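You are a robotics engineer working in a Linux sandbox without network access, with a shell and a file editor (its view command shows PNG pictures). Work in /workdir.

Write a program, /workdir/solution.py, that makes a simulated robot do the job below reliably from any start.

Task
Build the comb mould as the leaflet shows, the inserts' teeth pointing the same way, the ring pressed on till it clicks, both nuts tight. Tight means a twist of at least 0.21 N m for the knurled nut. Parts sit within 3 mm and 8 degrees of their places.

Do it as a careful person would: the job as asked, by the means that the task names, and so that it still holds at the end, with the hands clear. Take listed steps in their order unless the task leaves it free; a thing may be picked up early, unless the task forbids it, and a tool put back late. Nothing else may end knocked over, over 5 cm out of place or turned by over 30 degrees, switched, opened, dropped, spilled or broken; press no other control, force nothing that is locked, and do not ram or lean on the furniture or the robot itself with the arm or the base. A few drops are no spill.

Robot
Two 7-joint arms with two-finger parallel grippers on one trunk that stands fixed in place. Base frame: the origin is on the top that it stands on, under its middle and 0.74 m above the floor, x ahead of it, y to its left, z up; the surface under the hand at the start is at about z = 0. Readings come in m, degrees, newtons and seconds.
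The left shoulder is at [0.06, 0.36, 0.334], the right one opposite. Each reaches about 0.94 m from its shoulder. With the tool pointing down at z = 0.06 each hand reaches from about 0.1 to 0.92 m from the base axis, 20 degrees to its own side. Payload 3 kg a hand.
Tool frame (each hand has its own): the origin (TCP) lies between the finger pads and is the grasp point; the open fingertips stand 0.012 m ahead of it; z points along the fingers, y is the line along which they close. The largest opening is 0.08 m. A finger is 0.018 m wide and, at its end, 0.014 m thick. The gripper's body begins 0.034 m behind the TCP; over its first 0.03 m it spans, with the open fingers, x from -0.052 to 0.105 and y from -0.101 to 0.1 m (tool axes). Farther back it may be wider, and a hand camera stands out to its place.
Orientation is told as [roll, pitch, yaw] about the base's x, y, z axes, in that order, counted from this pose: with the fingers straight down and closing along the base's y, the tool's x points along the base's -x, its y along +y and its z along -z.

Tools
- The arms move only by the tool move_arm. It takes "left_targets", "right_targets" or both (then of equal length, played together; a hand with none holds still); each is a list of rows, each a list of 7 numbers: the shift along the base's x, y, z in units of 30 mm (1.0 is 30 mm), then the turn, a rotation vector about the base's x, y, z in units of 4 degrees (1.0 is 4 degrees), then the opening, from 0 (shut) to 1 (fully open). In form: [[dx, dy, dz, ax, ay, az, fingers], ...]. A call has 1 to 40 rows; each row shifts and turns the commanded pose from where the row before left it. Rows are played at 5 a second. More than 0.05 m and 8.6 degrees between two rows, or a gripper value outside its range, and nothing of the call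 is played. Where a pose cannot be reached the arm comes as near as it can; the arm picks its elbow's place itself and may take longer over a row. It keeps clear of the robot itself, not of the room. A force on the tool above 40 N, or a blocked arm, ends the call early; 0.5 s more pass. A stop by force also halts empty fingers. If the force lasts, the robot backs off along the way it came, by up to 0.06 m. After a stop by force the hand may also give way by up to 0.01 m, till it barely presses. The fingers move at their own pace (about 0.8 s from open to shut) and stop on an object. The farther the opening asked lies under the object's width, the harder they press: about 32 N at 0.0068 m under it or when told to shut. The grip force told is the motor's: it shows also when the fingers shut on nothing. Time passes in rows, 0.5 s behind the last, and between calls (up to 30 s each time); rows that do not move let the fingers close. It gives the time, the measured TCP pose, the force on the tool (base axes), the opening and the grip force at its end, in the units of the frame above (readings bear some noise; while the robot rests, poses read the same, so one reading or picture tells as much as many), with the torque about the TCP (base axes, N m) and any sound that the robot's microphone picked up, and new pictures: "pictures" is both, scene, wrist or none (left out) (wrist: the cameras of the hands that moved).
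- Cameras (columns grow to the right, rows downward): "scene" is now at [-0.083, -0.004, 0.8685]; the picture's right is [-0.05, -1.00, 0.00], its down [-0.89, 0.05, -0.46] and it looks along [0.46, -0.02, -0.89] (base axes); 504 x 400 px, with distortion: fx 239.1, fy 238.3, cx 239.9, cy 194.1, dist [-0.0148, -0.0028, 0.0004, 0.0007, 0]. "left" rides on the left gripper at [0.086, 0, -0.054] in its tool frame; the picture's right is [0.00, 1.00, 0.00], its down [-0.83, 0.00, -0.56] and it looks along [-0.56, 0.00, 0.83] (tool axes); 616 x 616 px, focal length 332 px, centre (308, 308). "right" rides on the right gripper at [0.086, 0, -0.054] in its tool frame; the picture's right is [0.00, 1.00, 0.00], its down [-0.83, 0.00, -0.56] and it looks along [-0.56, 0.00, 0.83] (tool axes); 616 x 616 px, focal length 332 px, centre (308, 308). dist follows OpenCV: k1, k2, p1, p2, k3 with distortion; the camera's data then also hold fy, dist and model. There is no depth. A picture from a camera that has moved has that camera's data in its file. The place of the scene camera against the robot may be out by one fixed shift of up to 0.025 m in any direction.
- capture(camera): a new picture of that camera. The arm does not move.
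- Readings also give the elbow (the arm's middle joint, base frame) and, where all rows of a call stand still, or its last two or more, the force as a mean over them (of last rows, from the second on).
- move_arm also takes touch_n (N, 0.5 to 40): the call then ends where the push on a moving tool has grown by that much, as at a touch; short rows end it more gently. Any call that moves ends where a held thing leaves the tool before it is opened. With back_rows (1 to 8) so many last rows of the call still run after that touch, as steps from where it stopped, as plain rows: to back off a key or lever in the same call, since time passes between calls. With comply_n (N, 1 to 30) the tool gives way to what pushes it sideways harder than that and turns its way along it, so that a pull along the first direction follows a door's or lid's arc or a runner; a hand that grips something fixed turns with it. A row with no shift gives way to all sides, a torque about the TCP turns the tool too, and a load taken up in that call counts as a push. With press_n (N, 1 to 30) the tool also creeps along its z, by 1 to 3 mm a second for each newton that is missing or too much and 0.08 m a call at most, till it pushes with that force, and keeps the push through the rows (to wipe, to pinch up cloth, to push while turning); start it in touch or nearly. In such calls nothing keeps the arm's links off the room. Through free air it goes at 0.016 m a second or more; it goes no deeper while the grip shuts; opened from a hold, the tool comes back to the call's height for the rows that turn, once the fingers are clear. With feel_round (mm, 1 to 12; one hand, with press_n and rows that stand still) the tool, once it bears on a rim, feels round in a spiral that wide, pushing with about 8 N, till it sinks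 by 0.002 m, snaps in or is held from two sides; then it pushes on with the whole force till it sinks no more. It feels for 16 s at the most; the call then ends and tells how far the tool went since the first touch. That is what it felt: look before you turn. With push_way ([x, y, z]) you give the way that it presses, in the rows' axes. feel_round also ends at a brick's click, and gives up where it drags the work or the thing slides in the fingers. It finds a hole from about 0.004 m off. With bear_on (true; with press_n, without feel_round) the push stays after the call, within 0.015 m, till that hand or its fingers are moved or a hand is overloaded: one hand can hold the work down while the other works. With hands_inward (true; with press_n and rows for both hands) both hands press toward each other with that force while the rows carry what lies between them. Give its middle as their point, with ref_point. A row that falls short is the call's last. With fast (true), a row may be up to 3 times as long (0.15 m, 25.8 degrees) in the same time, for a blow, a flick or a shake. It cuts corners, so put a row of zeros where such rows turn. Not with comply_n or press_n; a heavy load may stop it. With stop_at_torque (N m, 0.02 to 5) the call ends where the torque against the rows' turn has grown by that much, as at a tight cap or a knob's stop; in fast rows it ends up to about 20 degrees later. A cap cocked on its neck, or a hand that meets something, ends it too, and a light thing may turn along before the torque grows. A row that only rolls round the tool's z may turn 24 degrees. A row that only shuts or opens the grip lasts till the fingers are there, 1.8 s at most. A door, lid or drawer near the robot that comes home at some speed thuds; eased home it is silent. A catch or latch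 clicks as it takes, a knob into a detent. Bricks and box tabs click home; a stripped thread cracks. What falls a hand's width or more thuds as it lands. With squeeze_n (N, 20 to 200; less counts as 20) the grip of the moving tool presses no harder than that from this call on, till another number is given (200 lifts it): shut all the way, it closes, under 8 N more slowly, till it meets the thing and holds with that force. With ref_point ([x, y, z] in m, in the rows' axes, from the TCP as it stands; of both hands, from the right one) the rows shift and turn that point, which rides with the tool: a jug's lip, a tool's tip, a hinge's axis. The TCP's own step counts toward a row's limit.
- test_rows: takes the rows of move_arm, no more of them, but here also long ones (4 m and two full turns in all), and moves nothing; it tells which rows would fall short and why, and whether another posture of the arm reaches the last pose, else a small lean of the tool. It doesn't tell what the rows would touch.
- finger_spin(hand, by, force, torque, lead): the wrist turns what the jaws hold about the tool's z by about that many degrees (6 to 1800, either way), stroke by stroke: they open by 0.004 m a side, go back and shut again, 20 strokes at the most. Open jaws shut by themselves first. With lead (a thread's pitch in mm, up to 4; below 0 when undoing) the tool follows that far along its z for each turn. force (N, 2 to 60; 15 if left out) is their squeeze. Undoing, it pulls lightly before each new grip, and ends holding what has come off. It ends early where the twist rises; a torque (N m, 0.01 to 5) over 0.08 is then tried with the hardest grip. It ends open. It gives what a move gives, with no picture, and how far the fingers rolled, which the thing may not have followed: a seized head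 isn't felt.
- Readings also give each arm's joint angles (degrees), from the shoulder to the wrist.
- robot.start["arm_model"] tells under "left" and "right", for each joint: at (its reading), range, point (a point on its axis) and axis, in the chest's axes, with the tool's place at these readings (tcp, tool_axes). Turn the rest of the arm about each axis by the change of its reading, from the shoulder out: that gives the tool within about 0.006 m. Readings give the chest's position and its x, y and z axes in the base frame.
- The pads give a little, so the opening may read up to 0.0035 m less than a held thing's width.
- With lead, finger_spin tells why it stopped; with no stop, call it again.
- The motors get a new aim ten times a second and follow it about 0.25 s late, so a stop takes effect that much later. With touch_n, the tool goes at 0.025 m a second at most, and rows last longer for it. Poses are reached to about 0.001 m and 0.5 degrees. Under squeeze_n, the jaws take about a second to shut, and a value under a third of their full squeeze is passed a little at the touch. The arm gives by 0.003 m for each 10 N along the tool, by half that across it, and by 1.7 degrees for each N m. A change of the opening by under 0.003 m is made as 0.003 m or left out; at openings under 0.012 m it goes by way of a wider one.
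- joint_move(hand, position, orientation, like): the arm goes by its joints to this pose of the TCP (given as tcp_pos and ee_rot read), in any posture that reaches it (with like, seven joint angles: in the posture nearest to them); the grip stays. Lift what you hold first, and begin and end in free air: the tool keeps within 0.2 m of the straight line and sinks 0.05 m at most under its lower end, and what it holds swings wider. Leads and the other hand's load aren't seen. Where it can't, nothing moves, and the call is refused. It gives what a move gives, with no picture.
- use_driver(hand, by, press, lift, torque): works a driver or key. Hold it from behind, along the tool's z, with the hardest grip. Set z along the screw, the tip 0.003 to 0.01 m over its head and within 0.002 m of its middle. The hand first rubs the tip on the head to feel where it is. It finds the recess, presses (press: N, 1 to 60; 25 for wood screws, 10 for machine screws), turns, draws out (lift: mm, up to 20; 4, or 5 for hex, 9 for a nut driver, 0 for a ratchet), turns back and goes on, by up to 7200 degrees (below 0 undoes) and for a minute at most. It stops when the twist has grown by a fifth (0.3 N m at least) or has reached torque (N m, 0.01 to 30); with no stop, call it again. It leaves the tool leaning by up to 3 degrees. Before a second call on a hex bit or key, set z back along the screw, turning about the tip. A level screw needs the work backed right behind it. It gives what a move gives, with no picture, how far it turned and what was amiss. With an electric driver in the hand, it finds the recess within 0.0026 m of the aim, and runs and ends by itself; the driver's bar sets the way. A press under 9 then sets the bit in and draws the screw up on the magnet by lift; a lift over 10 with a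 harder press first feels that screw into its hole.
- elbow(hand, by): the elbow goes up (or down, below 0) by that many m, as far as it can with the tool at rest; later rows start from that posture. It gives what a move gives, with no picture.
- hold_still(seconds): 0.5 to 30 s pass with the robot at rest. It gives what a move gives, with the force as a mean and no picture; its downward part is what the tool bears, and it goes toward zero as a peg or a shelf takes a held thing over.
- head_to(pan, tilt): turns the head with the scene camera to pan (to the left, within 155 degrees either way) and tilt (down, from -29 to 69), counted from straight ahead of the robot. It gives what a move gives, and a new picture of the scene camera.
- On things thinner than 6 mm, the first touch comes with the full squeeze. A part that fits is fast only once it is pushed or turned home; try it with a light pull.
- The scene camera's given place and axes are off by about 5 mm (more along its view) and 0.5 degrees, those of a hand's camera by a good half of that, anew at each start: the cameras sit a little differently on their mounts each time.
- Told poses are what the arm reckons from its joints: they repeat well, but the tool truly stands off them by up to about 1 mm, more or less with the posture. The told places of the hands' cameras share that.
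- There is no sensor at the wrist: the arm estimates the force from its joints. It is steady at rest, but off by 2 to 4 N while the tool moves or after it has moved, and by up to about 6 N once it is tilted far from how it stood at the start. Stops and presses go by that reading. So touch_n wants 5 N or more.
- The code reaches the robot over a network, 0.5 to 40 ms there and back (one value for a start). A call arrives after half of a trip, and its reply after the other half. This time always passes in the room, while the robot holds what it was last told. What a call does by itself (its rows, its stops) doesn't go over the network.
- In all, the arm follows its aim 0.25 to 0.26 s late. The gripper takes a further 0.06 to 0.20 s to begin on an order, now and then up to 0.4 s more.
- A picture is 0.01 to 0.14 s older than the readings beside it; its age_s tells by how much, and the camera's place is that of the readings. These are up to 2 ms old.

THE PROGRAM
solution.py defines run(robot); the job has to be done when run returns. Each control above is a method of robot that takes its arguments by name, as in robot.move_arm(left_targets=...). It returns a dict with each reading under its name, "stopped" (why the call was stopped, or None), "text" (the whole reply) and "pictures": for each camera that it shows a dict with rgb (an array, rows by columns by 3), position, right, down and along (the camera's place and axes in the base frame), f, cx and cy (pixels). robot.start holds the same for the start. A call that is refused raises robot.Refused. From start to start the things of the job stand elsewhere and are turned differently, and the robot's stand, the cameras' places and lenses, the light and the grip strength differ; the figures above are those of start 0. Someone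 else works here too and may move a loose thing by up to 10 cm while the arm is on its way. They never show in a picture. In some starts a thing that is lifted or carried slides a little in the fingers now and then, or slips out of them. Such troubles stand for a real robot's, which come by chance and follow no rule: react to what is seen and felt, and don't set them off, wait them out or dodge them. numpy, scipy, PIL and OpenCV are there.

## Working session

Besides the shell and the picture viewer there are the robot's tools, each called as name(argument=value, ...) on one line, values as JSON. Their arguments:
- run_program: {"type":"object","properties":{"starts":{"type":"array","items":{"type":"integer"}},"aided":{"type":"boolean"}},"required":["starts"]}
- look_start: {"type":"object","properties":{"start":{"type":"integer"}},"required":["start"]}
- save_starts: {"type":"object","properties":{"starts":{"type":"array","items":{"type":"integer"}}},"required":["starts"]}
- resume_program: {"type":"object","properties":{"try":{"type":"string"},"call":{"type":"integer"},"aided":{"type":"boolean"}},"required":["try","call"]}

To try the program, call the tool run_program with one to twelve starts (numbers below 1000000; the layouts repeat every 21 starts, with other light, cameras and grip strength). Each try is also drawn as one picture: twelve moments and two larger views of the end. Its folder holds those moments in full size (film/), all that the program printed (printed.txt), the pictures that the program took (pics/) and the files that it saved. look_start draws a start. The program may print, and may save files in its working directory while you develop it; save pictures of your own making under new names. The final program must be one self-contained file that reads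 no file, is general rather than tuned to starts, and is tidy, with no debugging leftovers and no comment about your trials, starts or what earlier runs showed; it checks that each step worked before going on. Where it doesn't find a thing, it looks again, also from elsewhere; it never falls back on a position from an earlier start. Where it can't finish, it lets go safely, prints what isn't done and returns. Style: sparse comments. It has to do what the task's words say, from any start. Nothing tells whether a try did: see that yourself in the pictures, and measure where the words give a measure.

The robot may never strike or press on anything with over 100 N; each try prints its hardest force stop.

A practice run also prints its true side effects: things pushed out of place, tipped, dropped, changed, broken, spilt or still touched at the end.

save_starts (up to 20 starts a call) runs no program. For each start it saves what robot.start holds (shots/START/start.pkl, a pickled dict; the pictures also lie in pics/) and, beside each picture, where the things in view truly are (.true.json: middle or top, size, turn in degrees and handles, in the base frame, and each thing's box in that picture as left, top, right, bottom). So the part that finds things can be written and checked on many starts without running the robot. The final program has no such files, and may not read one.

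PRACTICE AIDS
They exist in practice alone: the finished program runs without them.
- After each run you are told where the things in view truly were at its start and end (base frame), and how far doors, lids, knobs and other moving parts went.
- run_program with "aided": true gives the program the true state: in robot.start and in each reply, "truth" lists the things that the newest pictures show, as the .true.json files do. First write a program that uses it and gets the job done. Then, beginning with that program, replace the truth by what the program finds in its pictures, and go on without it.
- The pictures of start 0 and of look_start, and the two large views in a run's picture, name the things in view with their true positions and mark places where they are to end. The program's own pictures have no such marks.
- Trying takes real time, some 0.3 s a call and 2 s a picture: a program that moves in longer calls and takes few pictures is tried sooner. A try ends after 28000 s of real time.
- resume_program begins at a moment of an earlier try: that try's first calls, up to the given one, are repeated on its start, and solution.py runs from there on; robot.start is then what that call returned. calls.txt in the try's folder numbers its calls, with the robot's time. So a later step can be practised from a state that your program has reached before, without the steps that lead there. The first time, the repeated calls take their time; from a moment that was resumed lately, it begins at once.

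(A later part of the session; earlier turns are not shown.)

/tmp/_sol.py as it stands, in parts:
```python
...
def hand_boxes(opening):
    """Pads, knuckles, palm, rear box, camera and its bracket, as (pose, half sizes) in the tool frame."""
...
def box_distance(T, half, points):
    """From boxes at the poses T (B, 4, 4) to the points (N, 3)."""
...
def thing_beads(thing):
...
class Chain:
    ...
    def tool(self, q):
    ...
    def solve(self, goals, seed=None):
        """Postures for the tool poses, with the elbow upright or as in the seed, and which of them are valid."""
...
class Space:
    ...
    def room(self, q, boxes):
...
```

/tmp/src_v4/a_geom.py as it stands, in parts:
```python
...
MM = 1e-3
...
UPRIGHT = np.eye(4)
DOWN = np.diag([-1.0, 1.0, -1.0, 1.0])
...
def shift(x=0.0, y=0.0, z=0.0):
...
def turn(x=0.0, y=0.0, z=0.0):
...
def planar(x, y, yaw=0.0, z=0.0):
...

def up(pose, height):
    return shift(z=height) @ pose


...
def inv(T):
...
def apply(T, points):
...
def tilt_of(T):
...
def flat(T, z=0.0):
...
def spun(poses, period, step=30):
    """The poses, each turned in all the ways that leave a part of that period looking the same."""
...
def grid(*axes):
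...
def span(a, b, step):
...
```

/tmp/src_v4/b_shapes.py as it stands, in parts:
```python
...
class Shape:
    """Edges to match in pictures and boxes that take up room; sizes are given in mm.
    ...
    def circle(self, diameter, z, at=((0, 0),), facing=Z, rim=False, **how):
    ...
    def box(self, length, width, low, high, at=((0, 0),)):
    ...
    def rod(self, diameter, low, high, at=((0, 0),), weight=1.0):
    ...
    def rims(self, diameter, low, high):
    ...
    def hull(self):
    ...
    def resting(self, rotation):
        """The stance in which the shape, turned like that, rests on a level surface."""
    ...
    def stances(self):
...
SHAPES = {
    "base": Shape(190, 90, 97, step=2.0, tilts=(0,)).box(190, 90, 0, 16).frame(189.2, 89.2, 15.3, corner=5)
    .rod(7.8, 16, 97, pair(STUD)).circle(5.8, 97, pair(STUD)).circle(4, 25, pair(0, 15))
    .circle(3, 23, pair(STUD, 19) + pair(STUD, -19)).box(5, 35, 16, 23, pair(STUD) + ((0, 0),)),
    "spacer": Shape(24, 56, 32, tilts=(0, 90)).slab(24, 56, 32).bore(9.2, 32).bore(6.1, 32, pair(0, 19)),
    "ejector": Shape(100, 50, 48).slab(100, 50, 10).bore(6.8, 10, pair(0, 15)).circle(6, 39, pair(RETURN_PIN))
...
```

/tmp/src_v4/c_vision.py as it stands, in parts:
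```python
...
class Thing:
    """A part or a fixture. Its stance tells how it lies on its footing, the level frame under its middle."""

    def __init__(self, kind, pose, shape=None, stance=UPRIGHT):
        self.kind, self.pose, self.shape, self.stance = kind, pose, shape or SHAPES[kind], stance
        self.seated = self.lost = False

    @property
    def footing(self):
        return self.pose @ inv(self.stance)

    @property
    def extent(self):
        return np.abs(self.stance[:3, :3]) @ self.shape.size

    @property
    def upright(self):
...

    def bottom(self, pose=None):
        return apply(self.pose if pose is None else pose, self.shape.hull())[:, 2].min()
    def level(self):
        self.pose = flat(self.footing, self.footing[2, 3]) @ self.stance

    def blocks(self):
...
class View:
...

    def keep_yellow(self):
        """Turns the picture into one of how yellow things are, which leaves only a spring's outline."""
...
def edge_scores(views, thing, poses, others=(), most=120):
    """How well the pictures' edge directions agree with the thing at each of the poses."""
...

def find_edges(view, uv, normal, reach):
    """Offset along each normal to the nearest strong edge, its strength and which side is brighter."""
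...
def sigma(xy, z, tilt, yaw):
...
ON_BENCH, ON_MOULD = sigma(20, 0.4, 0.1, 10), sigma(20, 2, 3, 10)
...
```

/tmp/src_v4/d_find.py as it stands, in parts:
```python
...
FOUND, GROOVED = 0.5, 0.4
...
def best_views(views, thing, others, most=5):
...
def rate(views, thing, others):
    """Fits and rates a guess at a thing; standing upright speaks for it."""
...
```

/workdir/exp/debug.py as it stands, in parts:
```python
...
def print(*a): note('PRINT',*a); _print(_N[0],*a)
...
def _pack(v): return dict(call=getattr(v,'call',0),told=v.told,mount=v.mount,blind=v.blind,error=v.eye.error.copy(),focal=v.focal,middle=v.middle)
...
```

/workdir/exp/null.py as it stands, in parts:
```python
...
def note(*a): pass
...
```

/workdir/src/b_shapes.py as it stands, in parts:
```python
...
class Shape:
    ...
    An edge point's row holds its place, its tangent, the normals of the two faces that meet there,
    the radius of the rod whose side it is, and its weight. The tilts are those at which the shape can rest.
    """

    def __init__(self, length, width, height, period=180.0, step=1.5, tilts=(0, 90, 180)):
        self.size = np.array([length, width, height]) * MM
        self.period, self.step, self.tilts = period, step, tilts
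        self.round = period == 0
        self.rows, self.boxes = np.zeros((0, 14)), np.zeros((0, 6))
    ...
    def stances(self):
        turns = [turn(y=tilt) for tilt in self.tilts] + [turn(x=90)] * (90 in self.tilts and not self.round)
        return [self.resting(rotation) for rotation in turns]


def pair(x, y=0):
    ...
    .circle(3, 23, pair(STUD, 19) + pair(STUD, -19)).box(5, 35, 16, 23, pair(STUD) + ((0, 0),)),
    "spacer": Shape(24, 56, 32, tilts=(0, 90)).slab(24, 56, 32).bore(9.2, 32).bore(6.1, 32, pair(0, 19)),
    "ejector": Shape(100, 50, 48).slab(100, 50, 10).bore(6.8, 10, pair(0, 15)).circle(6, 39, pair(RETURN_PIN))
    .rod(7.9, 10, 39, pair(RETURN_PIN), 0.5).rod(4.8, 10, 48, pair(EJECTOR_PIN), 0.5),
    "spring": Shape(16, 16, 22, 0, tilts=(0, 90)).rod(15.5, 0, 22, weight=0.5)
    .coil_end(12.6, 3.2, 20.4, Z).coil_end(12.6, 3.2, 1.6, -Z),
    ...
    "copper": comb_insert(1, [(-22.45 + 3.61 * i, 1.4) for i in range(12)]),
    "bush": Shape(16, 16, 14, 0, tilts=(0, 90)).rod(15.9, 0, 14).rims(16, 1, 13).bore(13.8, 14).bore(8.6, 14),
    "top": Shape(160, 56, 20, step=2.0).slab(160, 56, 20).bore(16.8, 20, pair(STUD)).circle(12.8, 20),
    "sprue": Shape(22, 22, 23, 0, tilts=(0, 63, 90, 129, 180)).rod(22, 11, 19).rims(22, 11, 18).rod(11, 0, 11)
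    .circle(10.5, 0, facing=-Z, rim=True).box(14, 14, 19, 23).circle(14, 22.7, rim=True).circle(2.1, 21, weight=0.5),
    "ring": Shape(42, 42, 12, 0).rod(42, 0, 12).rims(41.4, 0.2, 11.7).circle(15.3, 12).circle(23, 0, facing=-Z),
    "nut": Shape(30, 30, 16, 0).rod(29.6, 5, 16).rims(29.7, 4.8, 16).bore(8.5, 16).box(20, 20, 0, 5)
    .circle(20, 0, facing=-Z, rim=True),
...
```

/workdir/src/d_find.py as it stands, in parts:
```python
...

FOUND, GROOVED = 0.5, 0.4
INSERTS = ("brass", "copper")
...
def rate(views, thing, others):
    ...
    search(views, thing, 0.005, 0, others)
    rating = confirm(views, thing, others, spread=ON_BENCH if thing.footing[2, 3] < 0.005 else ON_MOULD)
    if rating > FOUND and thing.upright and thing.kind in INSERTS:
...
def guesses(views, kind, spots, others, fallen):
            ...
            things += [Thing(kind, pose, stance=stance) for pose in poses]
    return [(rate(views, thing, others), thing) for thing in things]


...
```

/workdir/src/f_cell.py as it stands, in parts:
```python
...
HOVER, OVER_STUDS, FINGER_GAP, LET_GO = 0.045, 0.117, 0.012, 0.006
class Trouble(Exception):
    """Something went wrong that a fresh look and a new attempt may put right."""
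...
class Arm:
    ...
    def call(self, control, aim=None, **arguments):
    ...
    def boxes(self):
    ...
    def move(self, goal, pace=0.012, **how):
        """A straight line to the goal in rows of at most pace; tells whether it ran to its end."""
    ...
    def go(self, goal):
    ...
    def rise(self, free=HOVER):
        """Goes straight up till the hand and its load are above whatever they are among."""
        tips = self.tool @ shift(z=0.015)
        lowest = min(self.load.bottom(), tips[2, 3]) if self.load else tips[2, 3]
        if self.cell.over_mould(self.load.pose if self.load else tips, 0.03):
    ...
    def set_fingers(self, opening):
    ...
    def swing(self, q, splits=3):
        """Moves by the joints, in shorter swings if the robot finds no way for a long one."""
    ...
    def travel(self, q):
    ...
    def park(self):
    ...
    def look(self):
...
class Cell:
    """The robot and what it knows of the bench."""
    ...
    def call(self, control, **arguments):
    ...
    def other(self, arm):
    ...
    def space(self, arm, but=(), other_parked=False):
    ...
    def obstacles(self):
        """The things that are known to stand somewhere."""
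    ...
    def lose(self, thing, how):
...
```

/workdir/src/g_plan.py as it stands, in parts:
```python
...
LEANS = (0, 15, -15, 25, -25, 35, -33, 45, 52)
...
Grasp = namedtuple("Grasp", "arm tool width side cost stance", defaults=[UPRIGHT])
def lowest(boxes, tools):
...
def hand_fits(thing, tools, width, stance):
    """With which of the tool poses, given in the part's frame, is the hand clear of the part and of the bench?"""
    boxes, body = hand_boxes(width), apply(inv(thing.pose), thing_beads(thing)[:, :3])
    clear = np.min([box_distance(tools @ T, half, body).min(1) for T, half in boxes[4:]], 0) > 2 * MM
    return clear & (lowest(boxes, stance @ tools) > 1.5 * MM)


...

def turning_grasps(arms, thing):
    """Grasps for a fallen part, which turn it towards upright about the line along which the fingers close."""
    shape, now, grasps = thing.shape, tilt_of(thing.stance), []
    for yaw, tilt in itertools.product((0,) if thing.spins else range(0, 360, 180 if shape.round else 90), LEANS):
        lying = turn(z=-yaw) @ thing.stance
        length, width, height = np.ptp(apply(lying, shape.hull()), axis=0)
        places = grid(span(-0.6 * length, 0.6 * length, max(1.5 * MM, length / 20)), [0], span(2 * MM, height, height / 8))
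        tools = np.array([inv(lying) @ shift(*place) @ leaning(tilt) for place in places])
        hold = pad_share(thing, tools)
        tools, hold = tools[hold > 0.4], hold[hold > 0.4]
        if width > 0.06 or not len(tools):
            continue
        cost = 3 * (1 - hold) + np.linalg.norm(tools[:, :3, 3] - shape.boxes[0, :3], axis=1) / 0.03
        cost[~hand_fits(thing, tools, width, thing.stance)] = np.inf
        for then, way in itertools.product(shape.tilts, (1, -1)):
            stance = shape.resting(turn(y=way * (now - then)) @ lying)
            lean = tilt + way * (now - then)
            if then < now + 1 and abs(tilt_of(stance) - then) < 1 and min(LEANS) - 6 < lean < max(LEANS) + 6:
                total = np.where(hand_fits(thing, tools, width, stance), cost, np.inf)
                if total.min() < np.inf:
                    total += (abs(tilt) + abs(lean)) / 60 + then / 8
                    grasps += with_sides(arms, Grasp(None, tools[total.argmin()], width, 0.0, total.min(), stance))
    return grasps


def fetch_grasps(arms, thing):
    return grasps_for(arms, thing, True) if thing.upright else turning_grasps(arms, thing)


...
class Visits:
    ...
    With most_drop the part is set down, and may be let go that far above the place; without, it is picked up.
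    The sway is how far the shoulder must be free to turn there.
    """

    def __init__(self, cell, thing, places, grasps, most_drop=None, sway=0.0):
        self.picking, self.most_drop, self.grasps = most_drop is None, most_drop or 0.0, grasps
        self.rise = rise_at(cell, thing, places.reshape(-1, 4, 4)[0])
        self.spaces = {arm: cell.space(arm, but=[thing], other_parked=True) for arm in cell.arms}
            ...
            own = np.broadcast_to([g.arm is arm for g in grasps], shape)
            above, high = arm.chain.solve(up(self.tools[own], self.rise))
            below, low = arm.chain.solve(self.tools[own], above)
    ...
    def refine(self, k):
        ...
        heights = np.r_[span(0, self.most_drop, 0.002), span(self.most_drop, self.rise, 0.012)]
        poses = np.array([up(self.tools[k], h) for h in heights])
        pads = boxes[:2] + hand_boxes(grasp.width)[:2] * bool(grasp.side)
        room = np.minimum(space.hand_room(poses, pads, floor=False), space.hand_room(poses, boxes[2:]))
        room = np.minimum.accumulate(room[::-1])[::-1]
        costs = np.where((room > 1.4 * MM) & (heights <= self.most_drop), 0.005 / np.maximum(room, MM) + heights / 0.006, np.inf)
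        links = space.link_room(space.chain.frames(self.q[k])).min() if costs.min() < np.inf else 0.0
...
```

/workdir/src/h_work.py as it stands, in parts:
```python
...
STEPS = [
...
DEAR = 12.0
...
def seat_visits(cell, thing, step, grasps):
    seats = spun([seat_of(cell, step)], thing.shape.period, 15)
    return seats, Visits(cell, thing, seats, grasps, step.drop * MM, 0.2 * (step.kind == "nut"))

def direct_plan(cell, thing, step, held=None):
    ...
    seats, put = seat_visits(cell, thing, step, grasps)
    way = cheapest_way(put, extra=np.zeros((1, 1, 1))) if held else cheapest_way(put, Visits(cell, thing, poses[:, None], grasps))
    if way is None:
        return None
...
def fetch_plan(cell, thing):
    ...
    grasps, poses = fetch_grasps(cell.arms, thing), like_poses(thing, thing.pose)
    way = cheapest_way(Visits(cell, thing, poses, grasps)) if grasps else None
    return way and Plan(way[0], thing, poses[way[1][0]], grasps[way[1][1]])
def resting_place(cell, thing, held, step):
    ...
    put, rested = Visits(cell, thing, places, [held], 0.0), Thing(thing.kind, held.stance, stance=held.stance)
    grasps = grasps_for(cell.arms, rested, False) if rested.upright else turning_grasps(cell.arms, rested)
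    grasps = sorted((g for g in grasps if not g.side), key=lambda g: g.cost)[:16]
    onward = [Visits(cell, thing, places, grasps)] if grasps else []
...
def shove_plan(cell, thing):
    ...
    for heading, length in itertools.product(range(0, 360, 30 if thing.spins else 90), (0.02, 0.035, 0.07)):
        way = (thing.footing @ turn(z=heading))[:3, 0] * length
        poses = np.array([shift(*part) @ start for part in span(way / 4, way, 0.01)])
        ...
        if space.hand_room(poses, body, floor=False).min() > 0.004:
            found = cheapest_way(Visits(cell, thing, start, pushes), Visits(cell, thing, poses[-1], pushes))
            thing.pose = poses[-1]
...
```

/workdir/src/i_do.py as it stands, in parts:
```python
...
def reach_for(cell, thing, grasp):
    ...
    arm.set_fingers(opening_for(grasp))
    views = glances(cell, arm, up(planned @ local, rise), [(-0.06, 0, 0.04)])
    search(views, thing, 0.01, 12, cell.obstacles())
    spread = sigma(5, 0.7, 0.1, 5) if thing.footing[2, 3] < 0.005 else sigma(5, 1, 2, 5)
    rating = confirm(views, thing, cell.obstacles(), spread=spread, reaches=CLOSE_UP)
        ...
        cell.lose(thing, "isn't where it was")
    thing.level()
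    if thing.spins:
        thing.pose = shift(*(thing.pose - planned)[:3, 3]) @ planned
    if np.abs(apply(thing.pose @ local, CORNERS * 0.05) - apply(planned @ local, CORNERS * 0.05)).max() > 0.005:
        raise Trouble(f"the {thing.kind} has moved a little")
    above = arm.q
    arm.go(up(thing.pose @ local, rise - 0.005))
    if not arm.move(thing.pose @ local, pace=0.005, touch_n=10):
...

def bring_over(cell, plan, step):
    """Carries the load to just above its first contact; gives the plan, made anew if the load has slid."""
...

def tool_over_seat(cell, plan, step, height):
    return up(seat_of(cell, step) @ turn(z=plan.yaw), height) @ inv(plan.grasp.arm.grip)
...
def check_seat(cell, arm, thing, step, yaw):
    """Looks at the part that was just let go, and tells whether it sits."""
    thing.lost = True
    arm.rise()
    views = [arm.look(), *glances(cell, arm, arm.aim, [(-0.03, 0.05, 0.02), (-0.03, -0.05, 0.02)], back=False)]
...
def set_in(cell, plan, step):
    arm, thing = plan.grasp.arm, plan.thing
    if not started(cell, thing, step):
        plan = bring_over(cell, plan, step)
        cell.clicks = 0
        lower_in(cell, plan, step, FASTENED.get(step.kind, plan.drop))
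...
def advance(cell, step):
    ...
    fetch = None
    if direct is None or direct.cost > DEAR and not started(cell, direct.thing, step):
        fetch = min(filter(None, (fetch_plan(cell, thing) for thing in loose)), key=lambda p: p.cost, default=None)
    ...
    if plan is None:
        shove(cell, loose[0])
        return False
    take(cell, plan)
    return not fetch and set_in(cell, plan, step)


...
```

```bash
cd /workdir/tools && python - <<'E'
from ed import *
# ---- shapes
f='/workdir/src/b_shapes.py'
sub(f,'''The tilts are those at which the shape can rest.
    """

    def __init__(self, length, width, height, period=180.0, step=1.5, tilts=(0, 90, 180)):
        self.size = np.array([length, width, height]) * MM
        self.period, self.step, self.tilts = period, step, tilts
''','''The shape can rest at its tilts,
    and from the righting tilt it falls back upright.
    """

    def __init__(self, length, width, height, period=180.0, step=1.5, tilts=(0, 90, 180), righting=56):
        self.size = np.array([length, width, height]) * MM
        self.period, self.step, self.tilts, self.righting = period, step, tilts, righting
''')
sub(f,'''        turns = [turn(y=tilt) for tilt in self.tilts] + [turn(x=90)] * (90 in self.tilts and not self.round)
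''','''        turns = [turn(y=tilt) for tilt in self.tilts]
        if 90 in self.tilts and not self.round:
            turns += [turn(x=90)] + [turn(x=-90), turn(y=-90)] * (self.period == 360)
''')
sub(f,'Shape(24, 56, 32, tilts=(0, 90))','Shape(24, 56, 32, tilts=(0, 90), righting=20)')
sub(f,'Shape(16, 16, 22, 0, tilts=(0, 90))','Shape(16, 16, 22, 0, tilts=(0, 90), righting=20)')
sub(f,'''Shape(16, 16, 14, 0, tilts=(0, 90)).rod(15.9, 0, 14).rims(16, 1, 13).bore''','''Shape(16, 16, 14, 0, tilts=(0, 90), righting=30).rod(15.9, 0, 14).rims(16, 1, 13)
    .bore''')
sub(f,'''Shape(22, 22, 23, 0, tilts=(0, 63, 90, 129, 180)).rod(22, 11, 19).rims(22, 11, 18).rod(11, 0, 11)
    .circle(10.5, 0, facing=-Z, rim=True).box(14, 14, 19, 23).circle(14, 22.7, rim=True).circle(2.1, 21, weight=0.5),''',
'''Shape(22, 22, 23, 0, tilts=(0, 63, 90, 129, 180), righting=0).rod(22, 11, 19).rims(22, 11, 18)
    .rod(11, 0, 11).circle(10.5, 0, facing=-Z, rim=True).box(14, 14, 19, 23).circle(14, 22.7, rim=True)
    .circle(2.1, 21, weight=0.5),''')
sub(f,'Shape(30, 30, 16, 0).rod','Shape(30, 30, 16, 0, righting=30).rod')
# ---- vision
f='/workdir/src/c_vision.py'
sub(f,'''Its stance tells how it lies on its footing, the level frame under its middle."""''','''Its stance tells how it lies on its footing, the frame under its middle."""''')
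sub(f,"self.seated = self.lost = False","self.seated = self.lost = self.staged = False")
sub(f,'''    def bottom(self, pose=None):''','''    @property
    def leans(self):
        return tilt_of(self.footing) > 4

    @property
    def on_bench(self):
        return self.footing[2, 3] < 0.004 and not self.leans

    def bottom(self, pose=None):''')
sub(f,'''        self.pose = flat(self.footing, self.footing[2, 3]) @ self.stance
''','''        if not self.leans:
            self.pose = flat(self.footing, self.footing[2, 3]) @ self.stance

    def take_stance(self):
        """Takes the stance that is nearest to how it lies."""
        poses = [self.pose] + [self.pose @ shift(z=self.shape.size[2]) @ turn(x=180)] * (180 not in self.shape.tilts)
        options = itertools.product(spun(poses, self.shape.period, 3), self.shape.stances())
        self.pose, self.stance = max(options, key=lambda option: option[0][2, :3] @ option[1][2, :3])
''')
sub(f,'''    def keep_yellow(self):''','''    def shrunk(self, factor):
        small = copy.copy(self)
        small.rgb = cv2.resize(self.rgb, None, fx=1 / factor, fy=1 / factor, interpolation=cv2.INTER_AREA)
        small.focal, small.middle, small.cached_field = self.focal / factor, (self.middle + 0.5) / factor - 0.5, None
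        return small

    def keep_yellow(self):''')
sub(f,'''def find_edges(''','''def free_search(views, thing, others):
    """Moves the thing to the best match nearby, however it may lean: random tries, ever closer around the best."""
    rng, middle, size = np.random.default_rng(0), shift(*thing.shape.boxes[0, :3]), np.linalg.norm(thing.shape.size)
    best = (thing.pose @ middle)[None]
    for scale in (1, 0.6, 0.35, 0.2, 0.12, 0.07):
        noise = rng.normal(size=(4000, 6)) * scale
        tries = best[rng.integers(len(best), size=len(noise))]
        tries[:, :3, 3] += noise[:, :3] * (0.004 + 0.08 * size)
        tries[:, :3, :3] = Rotation.from_rotvec(noise[:, 3:] * 0.3).as_matrix() @ tries[:, :3, :3]
        coarse = [view.shrunk(max(1, round(scale * (1 + 30 * size)))) for view in views]
        best = tries[np.argsort(-edge_scores(coarse, thing, tries @ inv(middle), others, most=50))[:30]]
        thing.pose = best[0] @ inv(middle)


def find_edges(''')
f='/workdir/src/d_find.py'
sub(f,"spread=ON_BENCH if thing.footing[2, 3] < 0.005 else ON_MOULD","spread=ON_BENCH if thing.on_bench else ON_MOULD")
sub(f,'''    return [(rate(views, thing, others), thing) for thing in things]
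''','''    rated = sorted(((rate(views, thing, others), thing) for thing in things), key=lambda guess: -guess[0])
    if fallen and kind != "base" and rated and rated[0][0] < SURE:
        for leaning in [copy.copy(thing) for _, thing in rated[:6]]:
            free_search(best_views(views, leaning, others, 4), leaning, others)
            leaning.take_stance()
            rated.append((rate(views, leaning, others) - 0.1, leaning))
    return rated
''')
sub(f,"FOUND, GROOVED = 0.5, 0.4","FOUND, SURE, GROOVED = 0.5, 0.75, 0.4")
# ---- planning
f='/workdir/src/g_plan.py'
sub(f,'''    boxes, body = hand_boxes(width), apply(inv(thing.pose), thing_beads(thing)[:, :3])
    clear = np.min([box_distance(tools @ T, half, body).min(1) for T, half in boxes[4:]], 0) > 2 * MM
    return clear & (lowest(boxes, stance @ tools) > 1.5 * MM)
''','''    body = apply(inv(thing.pose), thing_beads(thing)[:, :3])
    clear = np.min([box_distance(tools @ T, half, body).min(1) for T, half in hand_boxes(width + FINGER_GAP)], 0)
    return (clear > 2 * MM) & (lowest(hand_boxes(width + LET_GO), stance @ tools) > 1.5 * MM)
''')
cut(f,'def turning_grasps(','def fetch_grasps(','''def turning_grasps(arms, thing):
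    """Grasps for a fallen part, each with a stance that is no farther from upright in which to set it down."""
    shape, now, grasps = thing.shape, tilt_of(thing.stance), []
    for yaw, tilt in itertools.product((0,) if thing.spins else range(0, 360, 180 if shape.round else 90), LEANS):
        lying = turn(z=-yaw) @ thing.stance
        middle, half = np.split(shape.boxes[0], 2)
        (x, y, _), (length, width, _) = apply(lying, middle[None])[0], 2 * np.abs(lying[:3, :3]) @ half
        height = apply(lying, shape.hull())[:, 2].max()
        places = grid(x + span(-0.6, 0.6, max(1.5 * MM / length, 0.05)) * length, [y], span(2 * MM, height, height / 8))
        tools = np.array([inv(lying) @ shift(*place) @ leaning(tilt) for place in places])
        hold = pad_share(thing, tools)
        tools, hold = tools[hold > 0.4], hold[hold > 0.4]
        if width > 0.06 or not len(tools):
            continue
        cost = 3 * (1 - hold) + np.linalg.norm(tools[:, :3, 3] - middle, axis=1) / 0.03 + abs(tilt) / 50
        cost[~hand_fits(thing, tools, width, thing.stance)] = np.inf
        for then, axis in itertools.product({*shape.tilts, shape.righting}, (X, -X, Y, -Y)):
            stance = shape.resting(turn(*axis * (now - then)) @ lying)
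            lean = tilt_of(stance @ tools[0] @ DOWN)
            if then < now + 1 and abs(tilt_of(stance) - then) < 1 and lean < max(LEANS) + 7:
                total = np.where(hand_fits(thing, tools, width, stance), cost, np.inf)
                total += lean / 50 + (then / 8 if then in shape.tilts else 1.5)
                if total.min() < np.inf:
                    grasps += with_sides(arms, Grasp(None, tools[total.argmin()], width, 0.0, total.min(), stance))
    return grasps


''')
sub(f,'''    The sway is how far the shoulder must be free to turn there.
    """

    def __init__(self, cell, thing, places, grasps, most_drop=None, sway=0.0):
        self.picking, self.most_drop, self.grasps = most_drop is None, most_drop or 0.0, grasps
''','''    The hand comes along the footing's normal; the sway is how far the shoulder must be free to turn.
    """

    def __init__(self, cell, thing, places, grasps, most_drop=None, footing=UPRIGHT, sway=0.0):
        self.picking, self.most_drop, self.grasps, self.footing = most_drop is None, most_drop or 0.0, grasps, footing
''')
sub(f,"arm.chain.solve(up(self.tools[own], self.rise))","arm.chain.solve(up(self.tools[own], self.rise, footing))")
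sub(f,"np.array([up(self.tools[k], h) for h in heights])","np.array([up(self.tools[k], h, self.footing) for h in heights])")
sub(f,'''        room = np.minimum.accumulate(room[::-1])[::-1]
''','''        room = np.minimum.accumulate((room * (lowest(pads, poses) > -MM))[::-1])[::-1]
''')
sub('/workdir/src/a_geom.py','''def up(pose, height):
    return shift(z=height) @ pose''','''def up(pose, height, footing=UPRIGHT):
    return shift(*height * footing[:3, 2]) @ pose''')
f='/workdir/src/h_work.py'
sub(f,'step.drop * MM, 0.2 * (step.kind == "nut"))','step.drop * MM, sway=0.2 * (step.kind == "nut"))')
sub(f,'''    way = cheapest_way(put, extra=np.zeros((1, 1, 1))) if held else cheapest_way(put, Visits(cell, thing, poses[:, None], grasps))
''','''    picks = [] if held else [Visits(cell, thing, poses[:, None], grasps, footing=thing.footing)]
    way = cheapest_way(put, *picks, extra=np.zeros((1, 1, 1)))
''')
sub(f,"cheapest_way(Visits(cell, thing, poses, grasps)) if grasps","cheapest_way(Visits(cell, thing, poses, grasps, footing=thing.footing)) if grasps")
sub(f,'''    grasps = grasps_for(cell.arms, rested, False) if rested.upright else turning_grasps(cell.arms, rested)
''','''    grasps = grasps_for(cell.arms, rested, False) if rested.upright else []
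    if tilt_of(held.stance) > thing.shape.righting + 1:
        grasps = turning_grasps(cell.arms, rested)
''')
sub(f,"way = (thing.footing @ turn(z=heading))[:3, 0] * length","way = flat(thing.footing @ turn(z=heading))[:3, 0] * length")
sub(f,"cheapest_way(Visits(cell, thing, start, pushes), Visits(cell, thing, poses[-1], pushes))","cheapest_way(*(Visits(cell, thing, pose, pushes, footing=thing.footing) for pose in (start, poses[-1])))")
# ---- doing
f='/workdir/src/i_do.py'
sub(f,"glances(cell, arm, up(planned @ local, rise), [","glances(cell, arm, up(planned @ local, rise, thing.footing), [")
sub(f,"sigma(5, 0.7, 0.1, 5) if thing.footing[2, 3] < 0.005 else","sigma(5, 0.7, 0.1, 5) if thing.on_bench else")
sub(f,"arm.go(up(thing.pose @ local, rise - 0.005))","arm.go(up(thing.pose @ local, rise - 0.005, thing.footing))")
sub(f,'''    thing.level()
    thing.lost = turned
''','''    thing.level()
    thing.lost, thing.staged = turned, not turned
    if turned:
        arm.move(arm.aim @ shift(z=-0.02))
''')
cut(f,'def bring_over(','def tool_over_seat','''def size_up(cell, plan, step):
    """Views of the mould from the hand that is to bring the part, while it is empty and nothing is in the way."""
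    arm = plan.grasp.arm
    cell.other(arm).park()
    arm.set_fingers(opening_for(plan.grasp))
    hover = up(seat_of(cell, step) @ turn(z=plan.yaw), OVER_STUDS - step.z * MM) @ plan.grasp.tool
    views = glances(cell, arm, hover, [(-0.05, 0.05, 0.02), (-0.03, -0.05, 0.02)])
    measure_mould(cell, views, step)
    return views


def bring_over(cell, plan, step, views):
    """Carries the load to just above its first contact; gives the plan, made anew if the load has slid."""
    arm, thing = plan.grasp.arm, plan.thing
    for _ in range(6):
        arm.rise()
        arm.travel(posture_for(arm, tool_over_seat(cell, plan, step, OVER_STUDS - step.z * MM)))
        arm.move(tool_over_seat(cell, plan, step, (step.lead + 8) * MM), touch_n=10)
        views = [*views, arm.look()]
        measure_mould(cell, views, step)
        if not check_grip(cell, arm, views[-1]):
            return plan
        plan = direct_plan(cell, thing, step, arm.grasp)
        if plan is None:
            break
    raise Trouble(f"the {thing.kind} has slid too far in the fingers")


''')
sub(f,'''    if not started(cell, thing, step):
        plan = bring_over(cell, plan, step)
''','''    views = [] if started(cell, thing, step) else size_up(cell, plan, step)
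    take(cell, plan)
    if views:
        plan = bring_over(cell, plan, step, views)
''')
sub(f,"if direct is None or direct.cost > DEAR and not started(cell, direct.thing, step):","if direct is None or direct.cost > DEAR and not (direct.thing.staged or started(cell, direct.thing, step)):")
sub(f,'''        shove(cell, loose[0])
        return False
    take(cell, plan)
    return not fetch and set_in(cell, plan, step)
''','''        shove(cell, loose[0])
    elif fetch:
        take(cell, fetch)
    return bool(plan and not fetch and set_in(cell, plan, step))
''')
f='/workdir/src/f_cell.py'
sub(f,'''        tips = self.tool @ shift(z=0.015)
''','''        if self.q[0] > self.chain.high[0] + 0.1 or self.q[0] < self.chain.low[0] - 0.1:
            self.swing(self.chain.solve(self.tool[None], self.q)[0][0])
        tips = self.tool @ shift(z=0.015)
''')
sub(f,"        thing.lost = True\n        raise Trouble(f\"the {thing.kind} {how}\")","        thing.lost, thing.staged = True, False\n        raise Trouble(f\"the {thing.kind} {how}\")")
E
cat > ../exp/drop.py <<'E'

# test fixture: lets parts go on the way, to practise the recovery
_DROPPED=set(); _STOCK=[0]
_KINDS=None
_bring=bring_over
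def bring_over(cell,plan,step,views):
    arm,th=plan.grasp.arm,plan.thing
    rng=np.random.default_rng(int(abs(cell.arms[0].eye.error[0])*1e9)+STEPS.index(step))
    if id(th) not in _DROPPED and (_KINDS is None or th.kind in _KINDS) and rng.random()<_SHARE:
        _DROPPED.add(id(th)); arm.rise()
        goal=tool_over_seat(cell,plan,step,OVER_STUDS-step.z*MM); sp=cell.space(arm)
        for i in range(40):
            d=turn(z=rng.uniform(0,360))[:3,0]; r=rng.uniform(.02,.17); v=rng.uniform(.01,.035)
            z=0 if r<.12 else -rng.uniform(0,.04)
            P=np.array([shift(*(d*(r+v*(2-k))+Z*z))@goal for k in range(6)]); q,ok=arm.chain.solve(P)
            if ok.all() and sp.room(q,arm.boxes()).min()>.012 and abs(q[:,2]).max()<.1: break
        else: return _bring(cell,plan,step,views)
        arm.travel(q[0]); w=(arm.grasp.width+.008)/.08
        arm.load=None; arm.fingers=w*.08
        arm.call('move_arm',None,**{arm.name+'_targets':[[*map(float,-d*v/.03),0,0,0,0 if k<2 else w] for k in range(5)]})
        th.pose=P[2]@arm.grip; note('SLIP test',th.kind,(inv(cell.base.pose)@th.pose)[:3,3]*1e3,v*5)
        cell.lose(th,'was let go')
    return _bring(cell,plan,step,views)
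_stock=Cell.take_stock
def _ts(self,views,spots):
    lost=[t for t in self.things if t.lost]
    data=dict(spots=spots,lost=[(t.kind,t.pose) for t in lost],others=[(t.kind,t.pose,t.stance,t.seated) for t in self.obstacles()],
        views=[dict(_pack(v),jpg=cv2.imencode('.jpg',v.rgb,[1,97])[1]) for v in views])
    _stock(self,views,spots)
    data['after']=[(t.kind,t.pose,t.stance,t.lost) for t in lost]
    for t in lost:
        if not t.lost: note('FOUND',t.kind,'stance',round(tilt_of(t.stance)),'lean',round(tilt_of(t.footing)),(inv(self.base.pose)@t.footing)[:3,3]*1e3)
    if _STOCK[0]<40: pickle.dump(data,open('stock_%04d.pkl'%_N[0],'wb')); _STOCK[0]+=1
Cell.take_stock=_ts
_look_for=Cell.look_for
_FAILS=[0]
def _lf(self,thing,more):
    try: _look_for(self,thing,more)
    except Trouble as t:
        if "can't be found" in str(t): print(t); raise SystemExit
        raise
Cell.look_for=_lf
_SHARE=0.5
E
cat > t_tmp.py <<'E'
from t_plan import *
c=setup(4)
for kind in ('spacer','ejector','spring','cavity','brass','bush','top','sprue','ring','nut'):
    out=[]
    for st in SHAPES[kind].stances():
        th=Thing(kind,planar(.5,-.1)@st,stance=st); t=time.time()
        G=[g for g in fetch_grasps(c.arms[:1],th) if not g.side]
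        if th.upright: out.append('up%d/%d'%(len(G),len(grasps_for(c.arms[:1],th,False)))); continue
        G.sort(key=lambda g:g.cost); seen=[]
        for g in G:
            k=round(tilt_of(g.stance))
            if k not in [s[0] for s in seen]: seen.append((k,round(tilt_of(st@g.tool@DOWN)),round(tilt_of(g.stance@g.tool@DOWN)),round(g.width*1e3),round(float(g.cost),1)))
        out.append('\n    %d%s n%d %s %.1fs'%(round(tilt_of(st)),'x' if abs(st[2,1])>.5 else '',len(G),seen,time.time()-t))
    print(kind,*out)
E
python t_tmp.py
```

```text
spacer up180/8 
    90 n153 [(0, 33, 57, 56, 2.0), (20, 15, 55, 56, 3.0), (90, 0, 0, 56, 11.3)] 3.1s 
    90x n153 [(0, 33, 57, 24, 2.0), (20, 15, 55, 24, 2.9), (90, 0, 0, 32, 11.3)] 3.7s
ejector up38/6 
    90 n174 [(56, 0, 34, 50, 3.0), (90, 0, 0, 50, 12.1)] 7.6s 
    180 n80 [(90, 45, 45, 50, 13.1), (180, 0, 0, 50, 22.5)] 2.5s 
    90x n86 [(56, 0, 34, 10, 2.6), (90, 0, 0, 10, 11.3)] 4.9s
spring up18/1 
    90 n80 [(0, 33, 57, 16, 2.9), (20, 15, 55, 16, 3.2), (90, 0, 0, 16, 11.5)] 0.6s
cavity up74/2 
    90 n174 [(56, 35, 1, 56, 2.6), (90, 35, 35, 56, 13.0)] 9.4s 
    180 n80 [(90, 33, 57, 56, 13.3), (180, 0, 0, 56, 22.7)] 2.9s 
    90x n86 [(56, 0, 34, 16, 2.4), (90, 0, 0, 16, 11.3)] 5.3s
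brass up180/2 
    90 n171 [(56, 0, 34, 38, 2.2), (90, 0, 0, 38, 11.3)] 3.2s 
    180 n156 [(90, 52, 38, 38, 13.4), (180, 0, 0, 38, 22.7)] 2.0s 
    90x n162 [(56, 0, 34, 50, 2.2), (90, 0, 0, 14, 11.3)] 3.1s 
    90x n162 [(56, 0, 34, 50, 2.2), (90, 0, 0, 14, 11.3)] 3.3s 
    90 n171 [(56, 0, 34, 38, 2.2), (90, 0, 0, 38, 11.3)] 3.5s
bush up18/1 
    90 n79 [(30, 15, 45, 16, 3.0), (90, 0, 0, 16, 11.5)] 0.5s
top up70/2 
    90 n175 [(56, 35, 1, 56, 2.6), (0, 33, 57, 56, 3.7), (90, 0, 0, 20, 13.0)] 12.4s 
    180 n80 [(90, 33, 57, 56, 13.3), (180, 0, 0, 56, 22.6)] 4.0s 
    90x n88 [(56, 0, 34, 20, 2.4), (90, 0, 0, 20, 11.3)] 6.6s
sprue up18/1 
    63 n79 [(0, 15, 48, 22, 1.4), (63, 0, 0, 22, 8.0)] 0.8s 
    90 n84 [(63, 15, 12, 22, 8.6), (90, 0, 0, 22, 11.4)] 0.6s 
    129 n88 [(63, 52, 14, 22, 9.4), (90, 25, 14, 22, 12.2), (129, 0, 0, 22, 16.2)] 0.8s 
    180 n45 [(129, 0, 51, 22, 17.4), (180, 0, 0, 22, 22.7)] 0.4s
ring up18/1 
    90 n84 [(56, 15, 19, 42, 2.2), (90, 0, 0, 42, 11.3)] 0.5s 
    180 n38 [(90, 33, 57, 42, 13.4), (180, 0, 0, 42, 22.8)] 0.3s
nut up18/1 
    90 n79 [(30, 52, 8, 30, 2.8), (90, 0, 0, 30, 11.3)] 0.5s 
    180 n37 [(90, 33, 57, 30, 15.1), (180, 0, 0, 30, 22.8)] 0.3s
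```

```bash
cd /workdir && ls && ls src tools exp && wc -l src/*
```

```text
exp
pics
runs
shots
solution.py
src
start0
tools
v
exp:
debug.py
drop.py
jamb.py
margin.py
null.py
one.py
refuse.py
spin.py
survey.py
twist.py

src:
a_geom.py
b_shapes.py
c_vision.py
d_find.py
e_arm.py
f_cell.py
g_plan.py
h_work.py
i_do.py

tools:
base.py
build.py
dev.py
ed.py
fake.py
layouts.py
nuts.py
plan_all.sh
plot.py
rect.py
resume.py
seats.py
show.py
sum.py
t_arm.py
t_bench.py
t_fit.py
t_grip.py
t_jamb.py
t_last.py
t_m2.py
t_map.py
t_margin.py
t_plan.py
t_plate.py
t_post.py
t_ref.py
t_room.py
t_rz.py
t_slide.py
t_survey.py
t_tmp.py
t_why.py
truth.py
   92 src/a_geom.py
  171 src/b_shapes.py
  292 src/c_vision.py
  218 src/d_find.py
  265 src/e_arm.py
  334 src/f_cell.py
  203 src/g_plan.py
   99 src/h_work.py
  355 src/i_do.py
 2029 total
```

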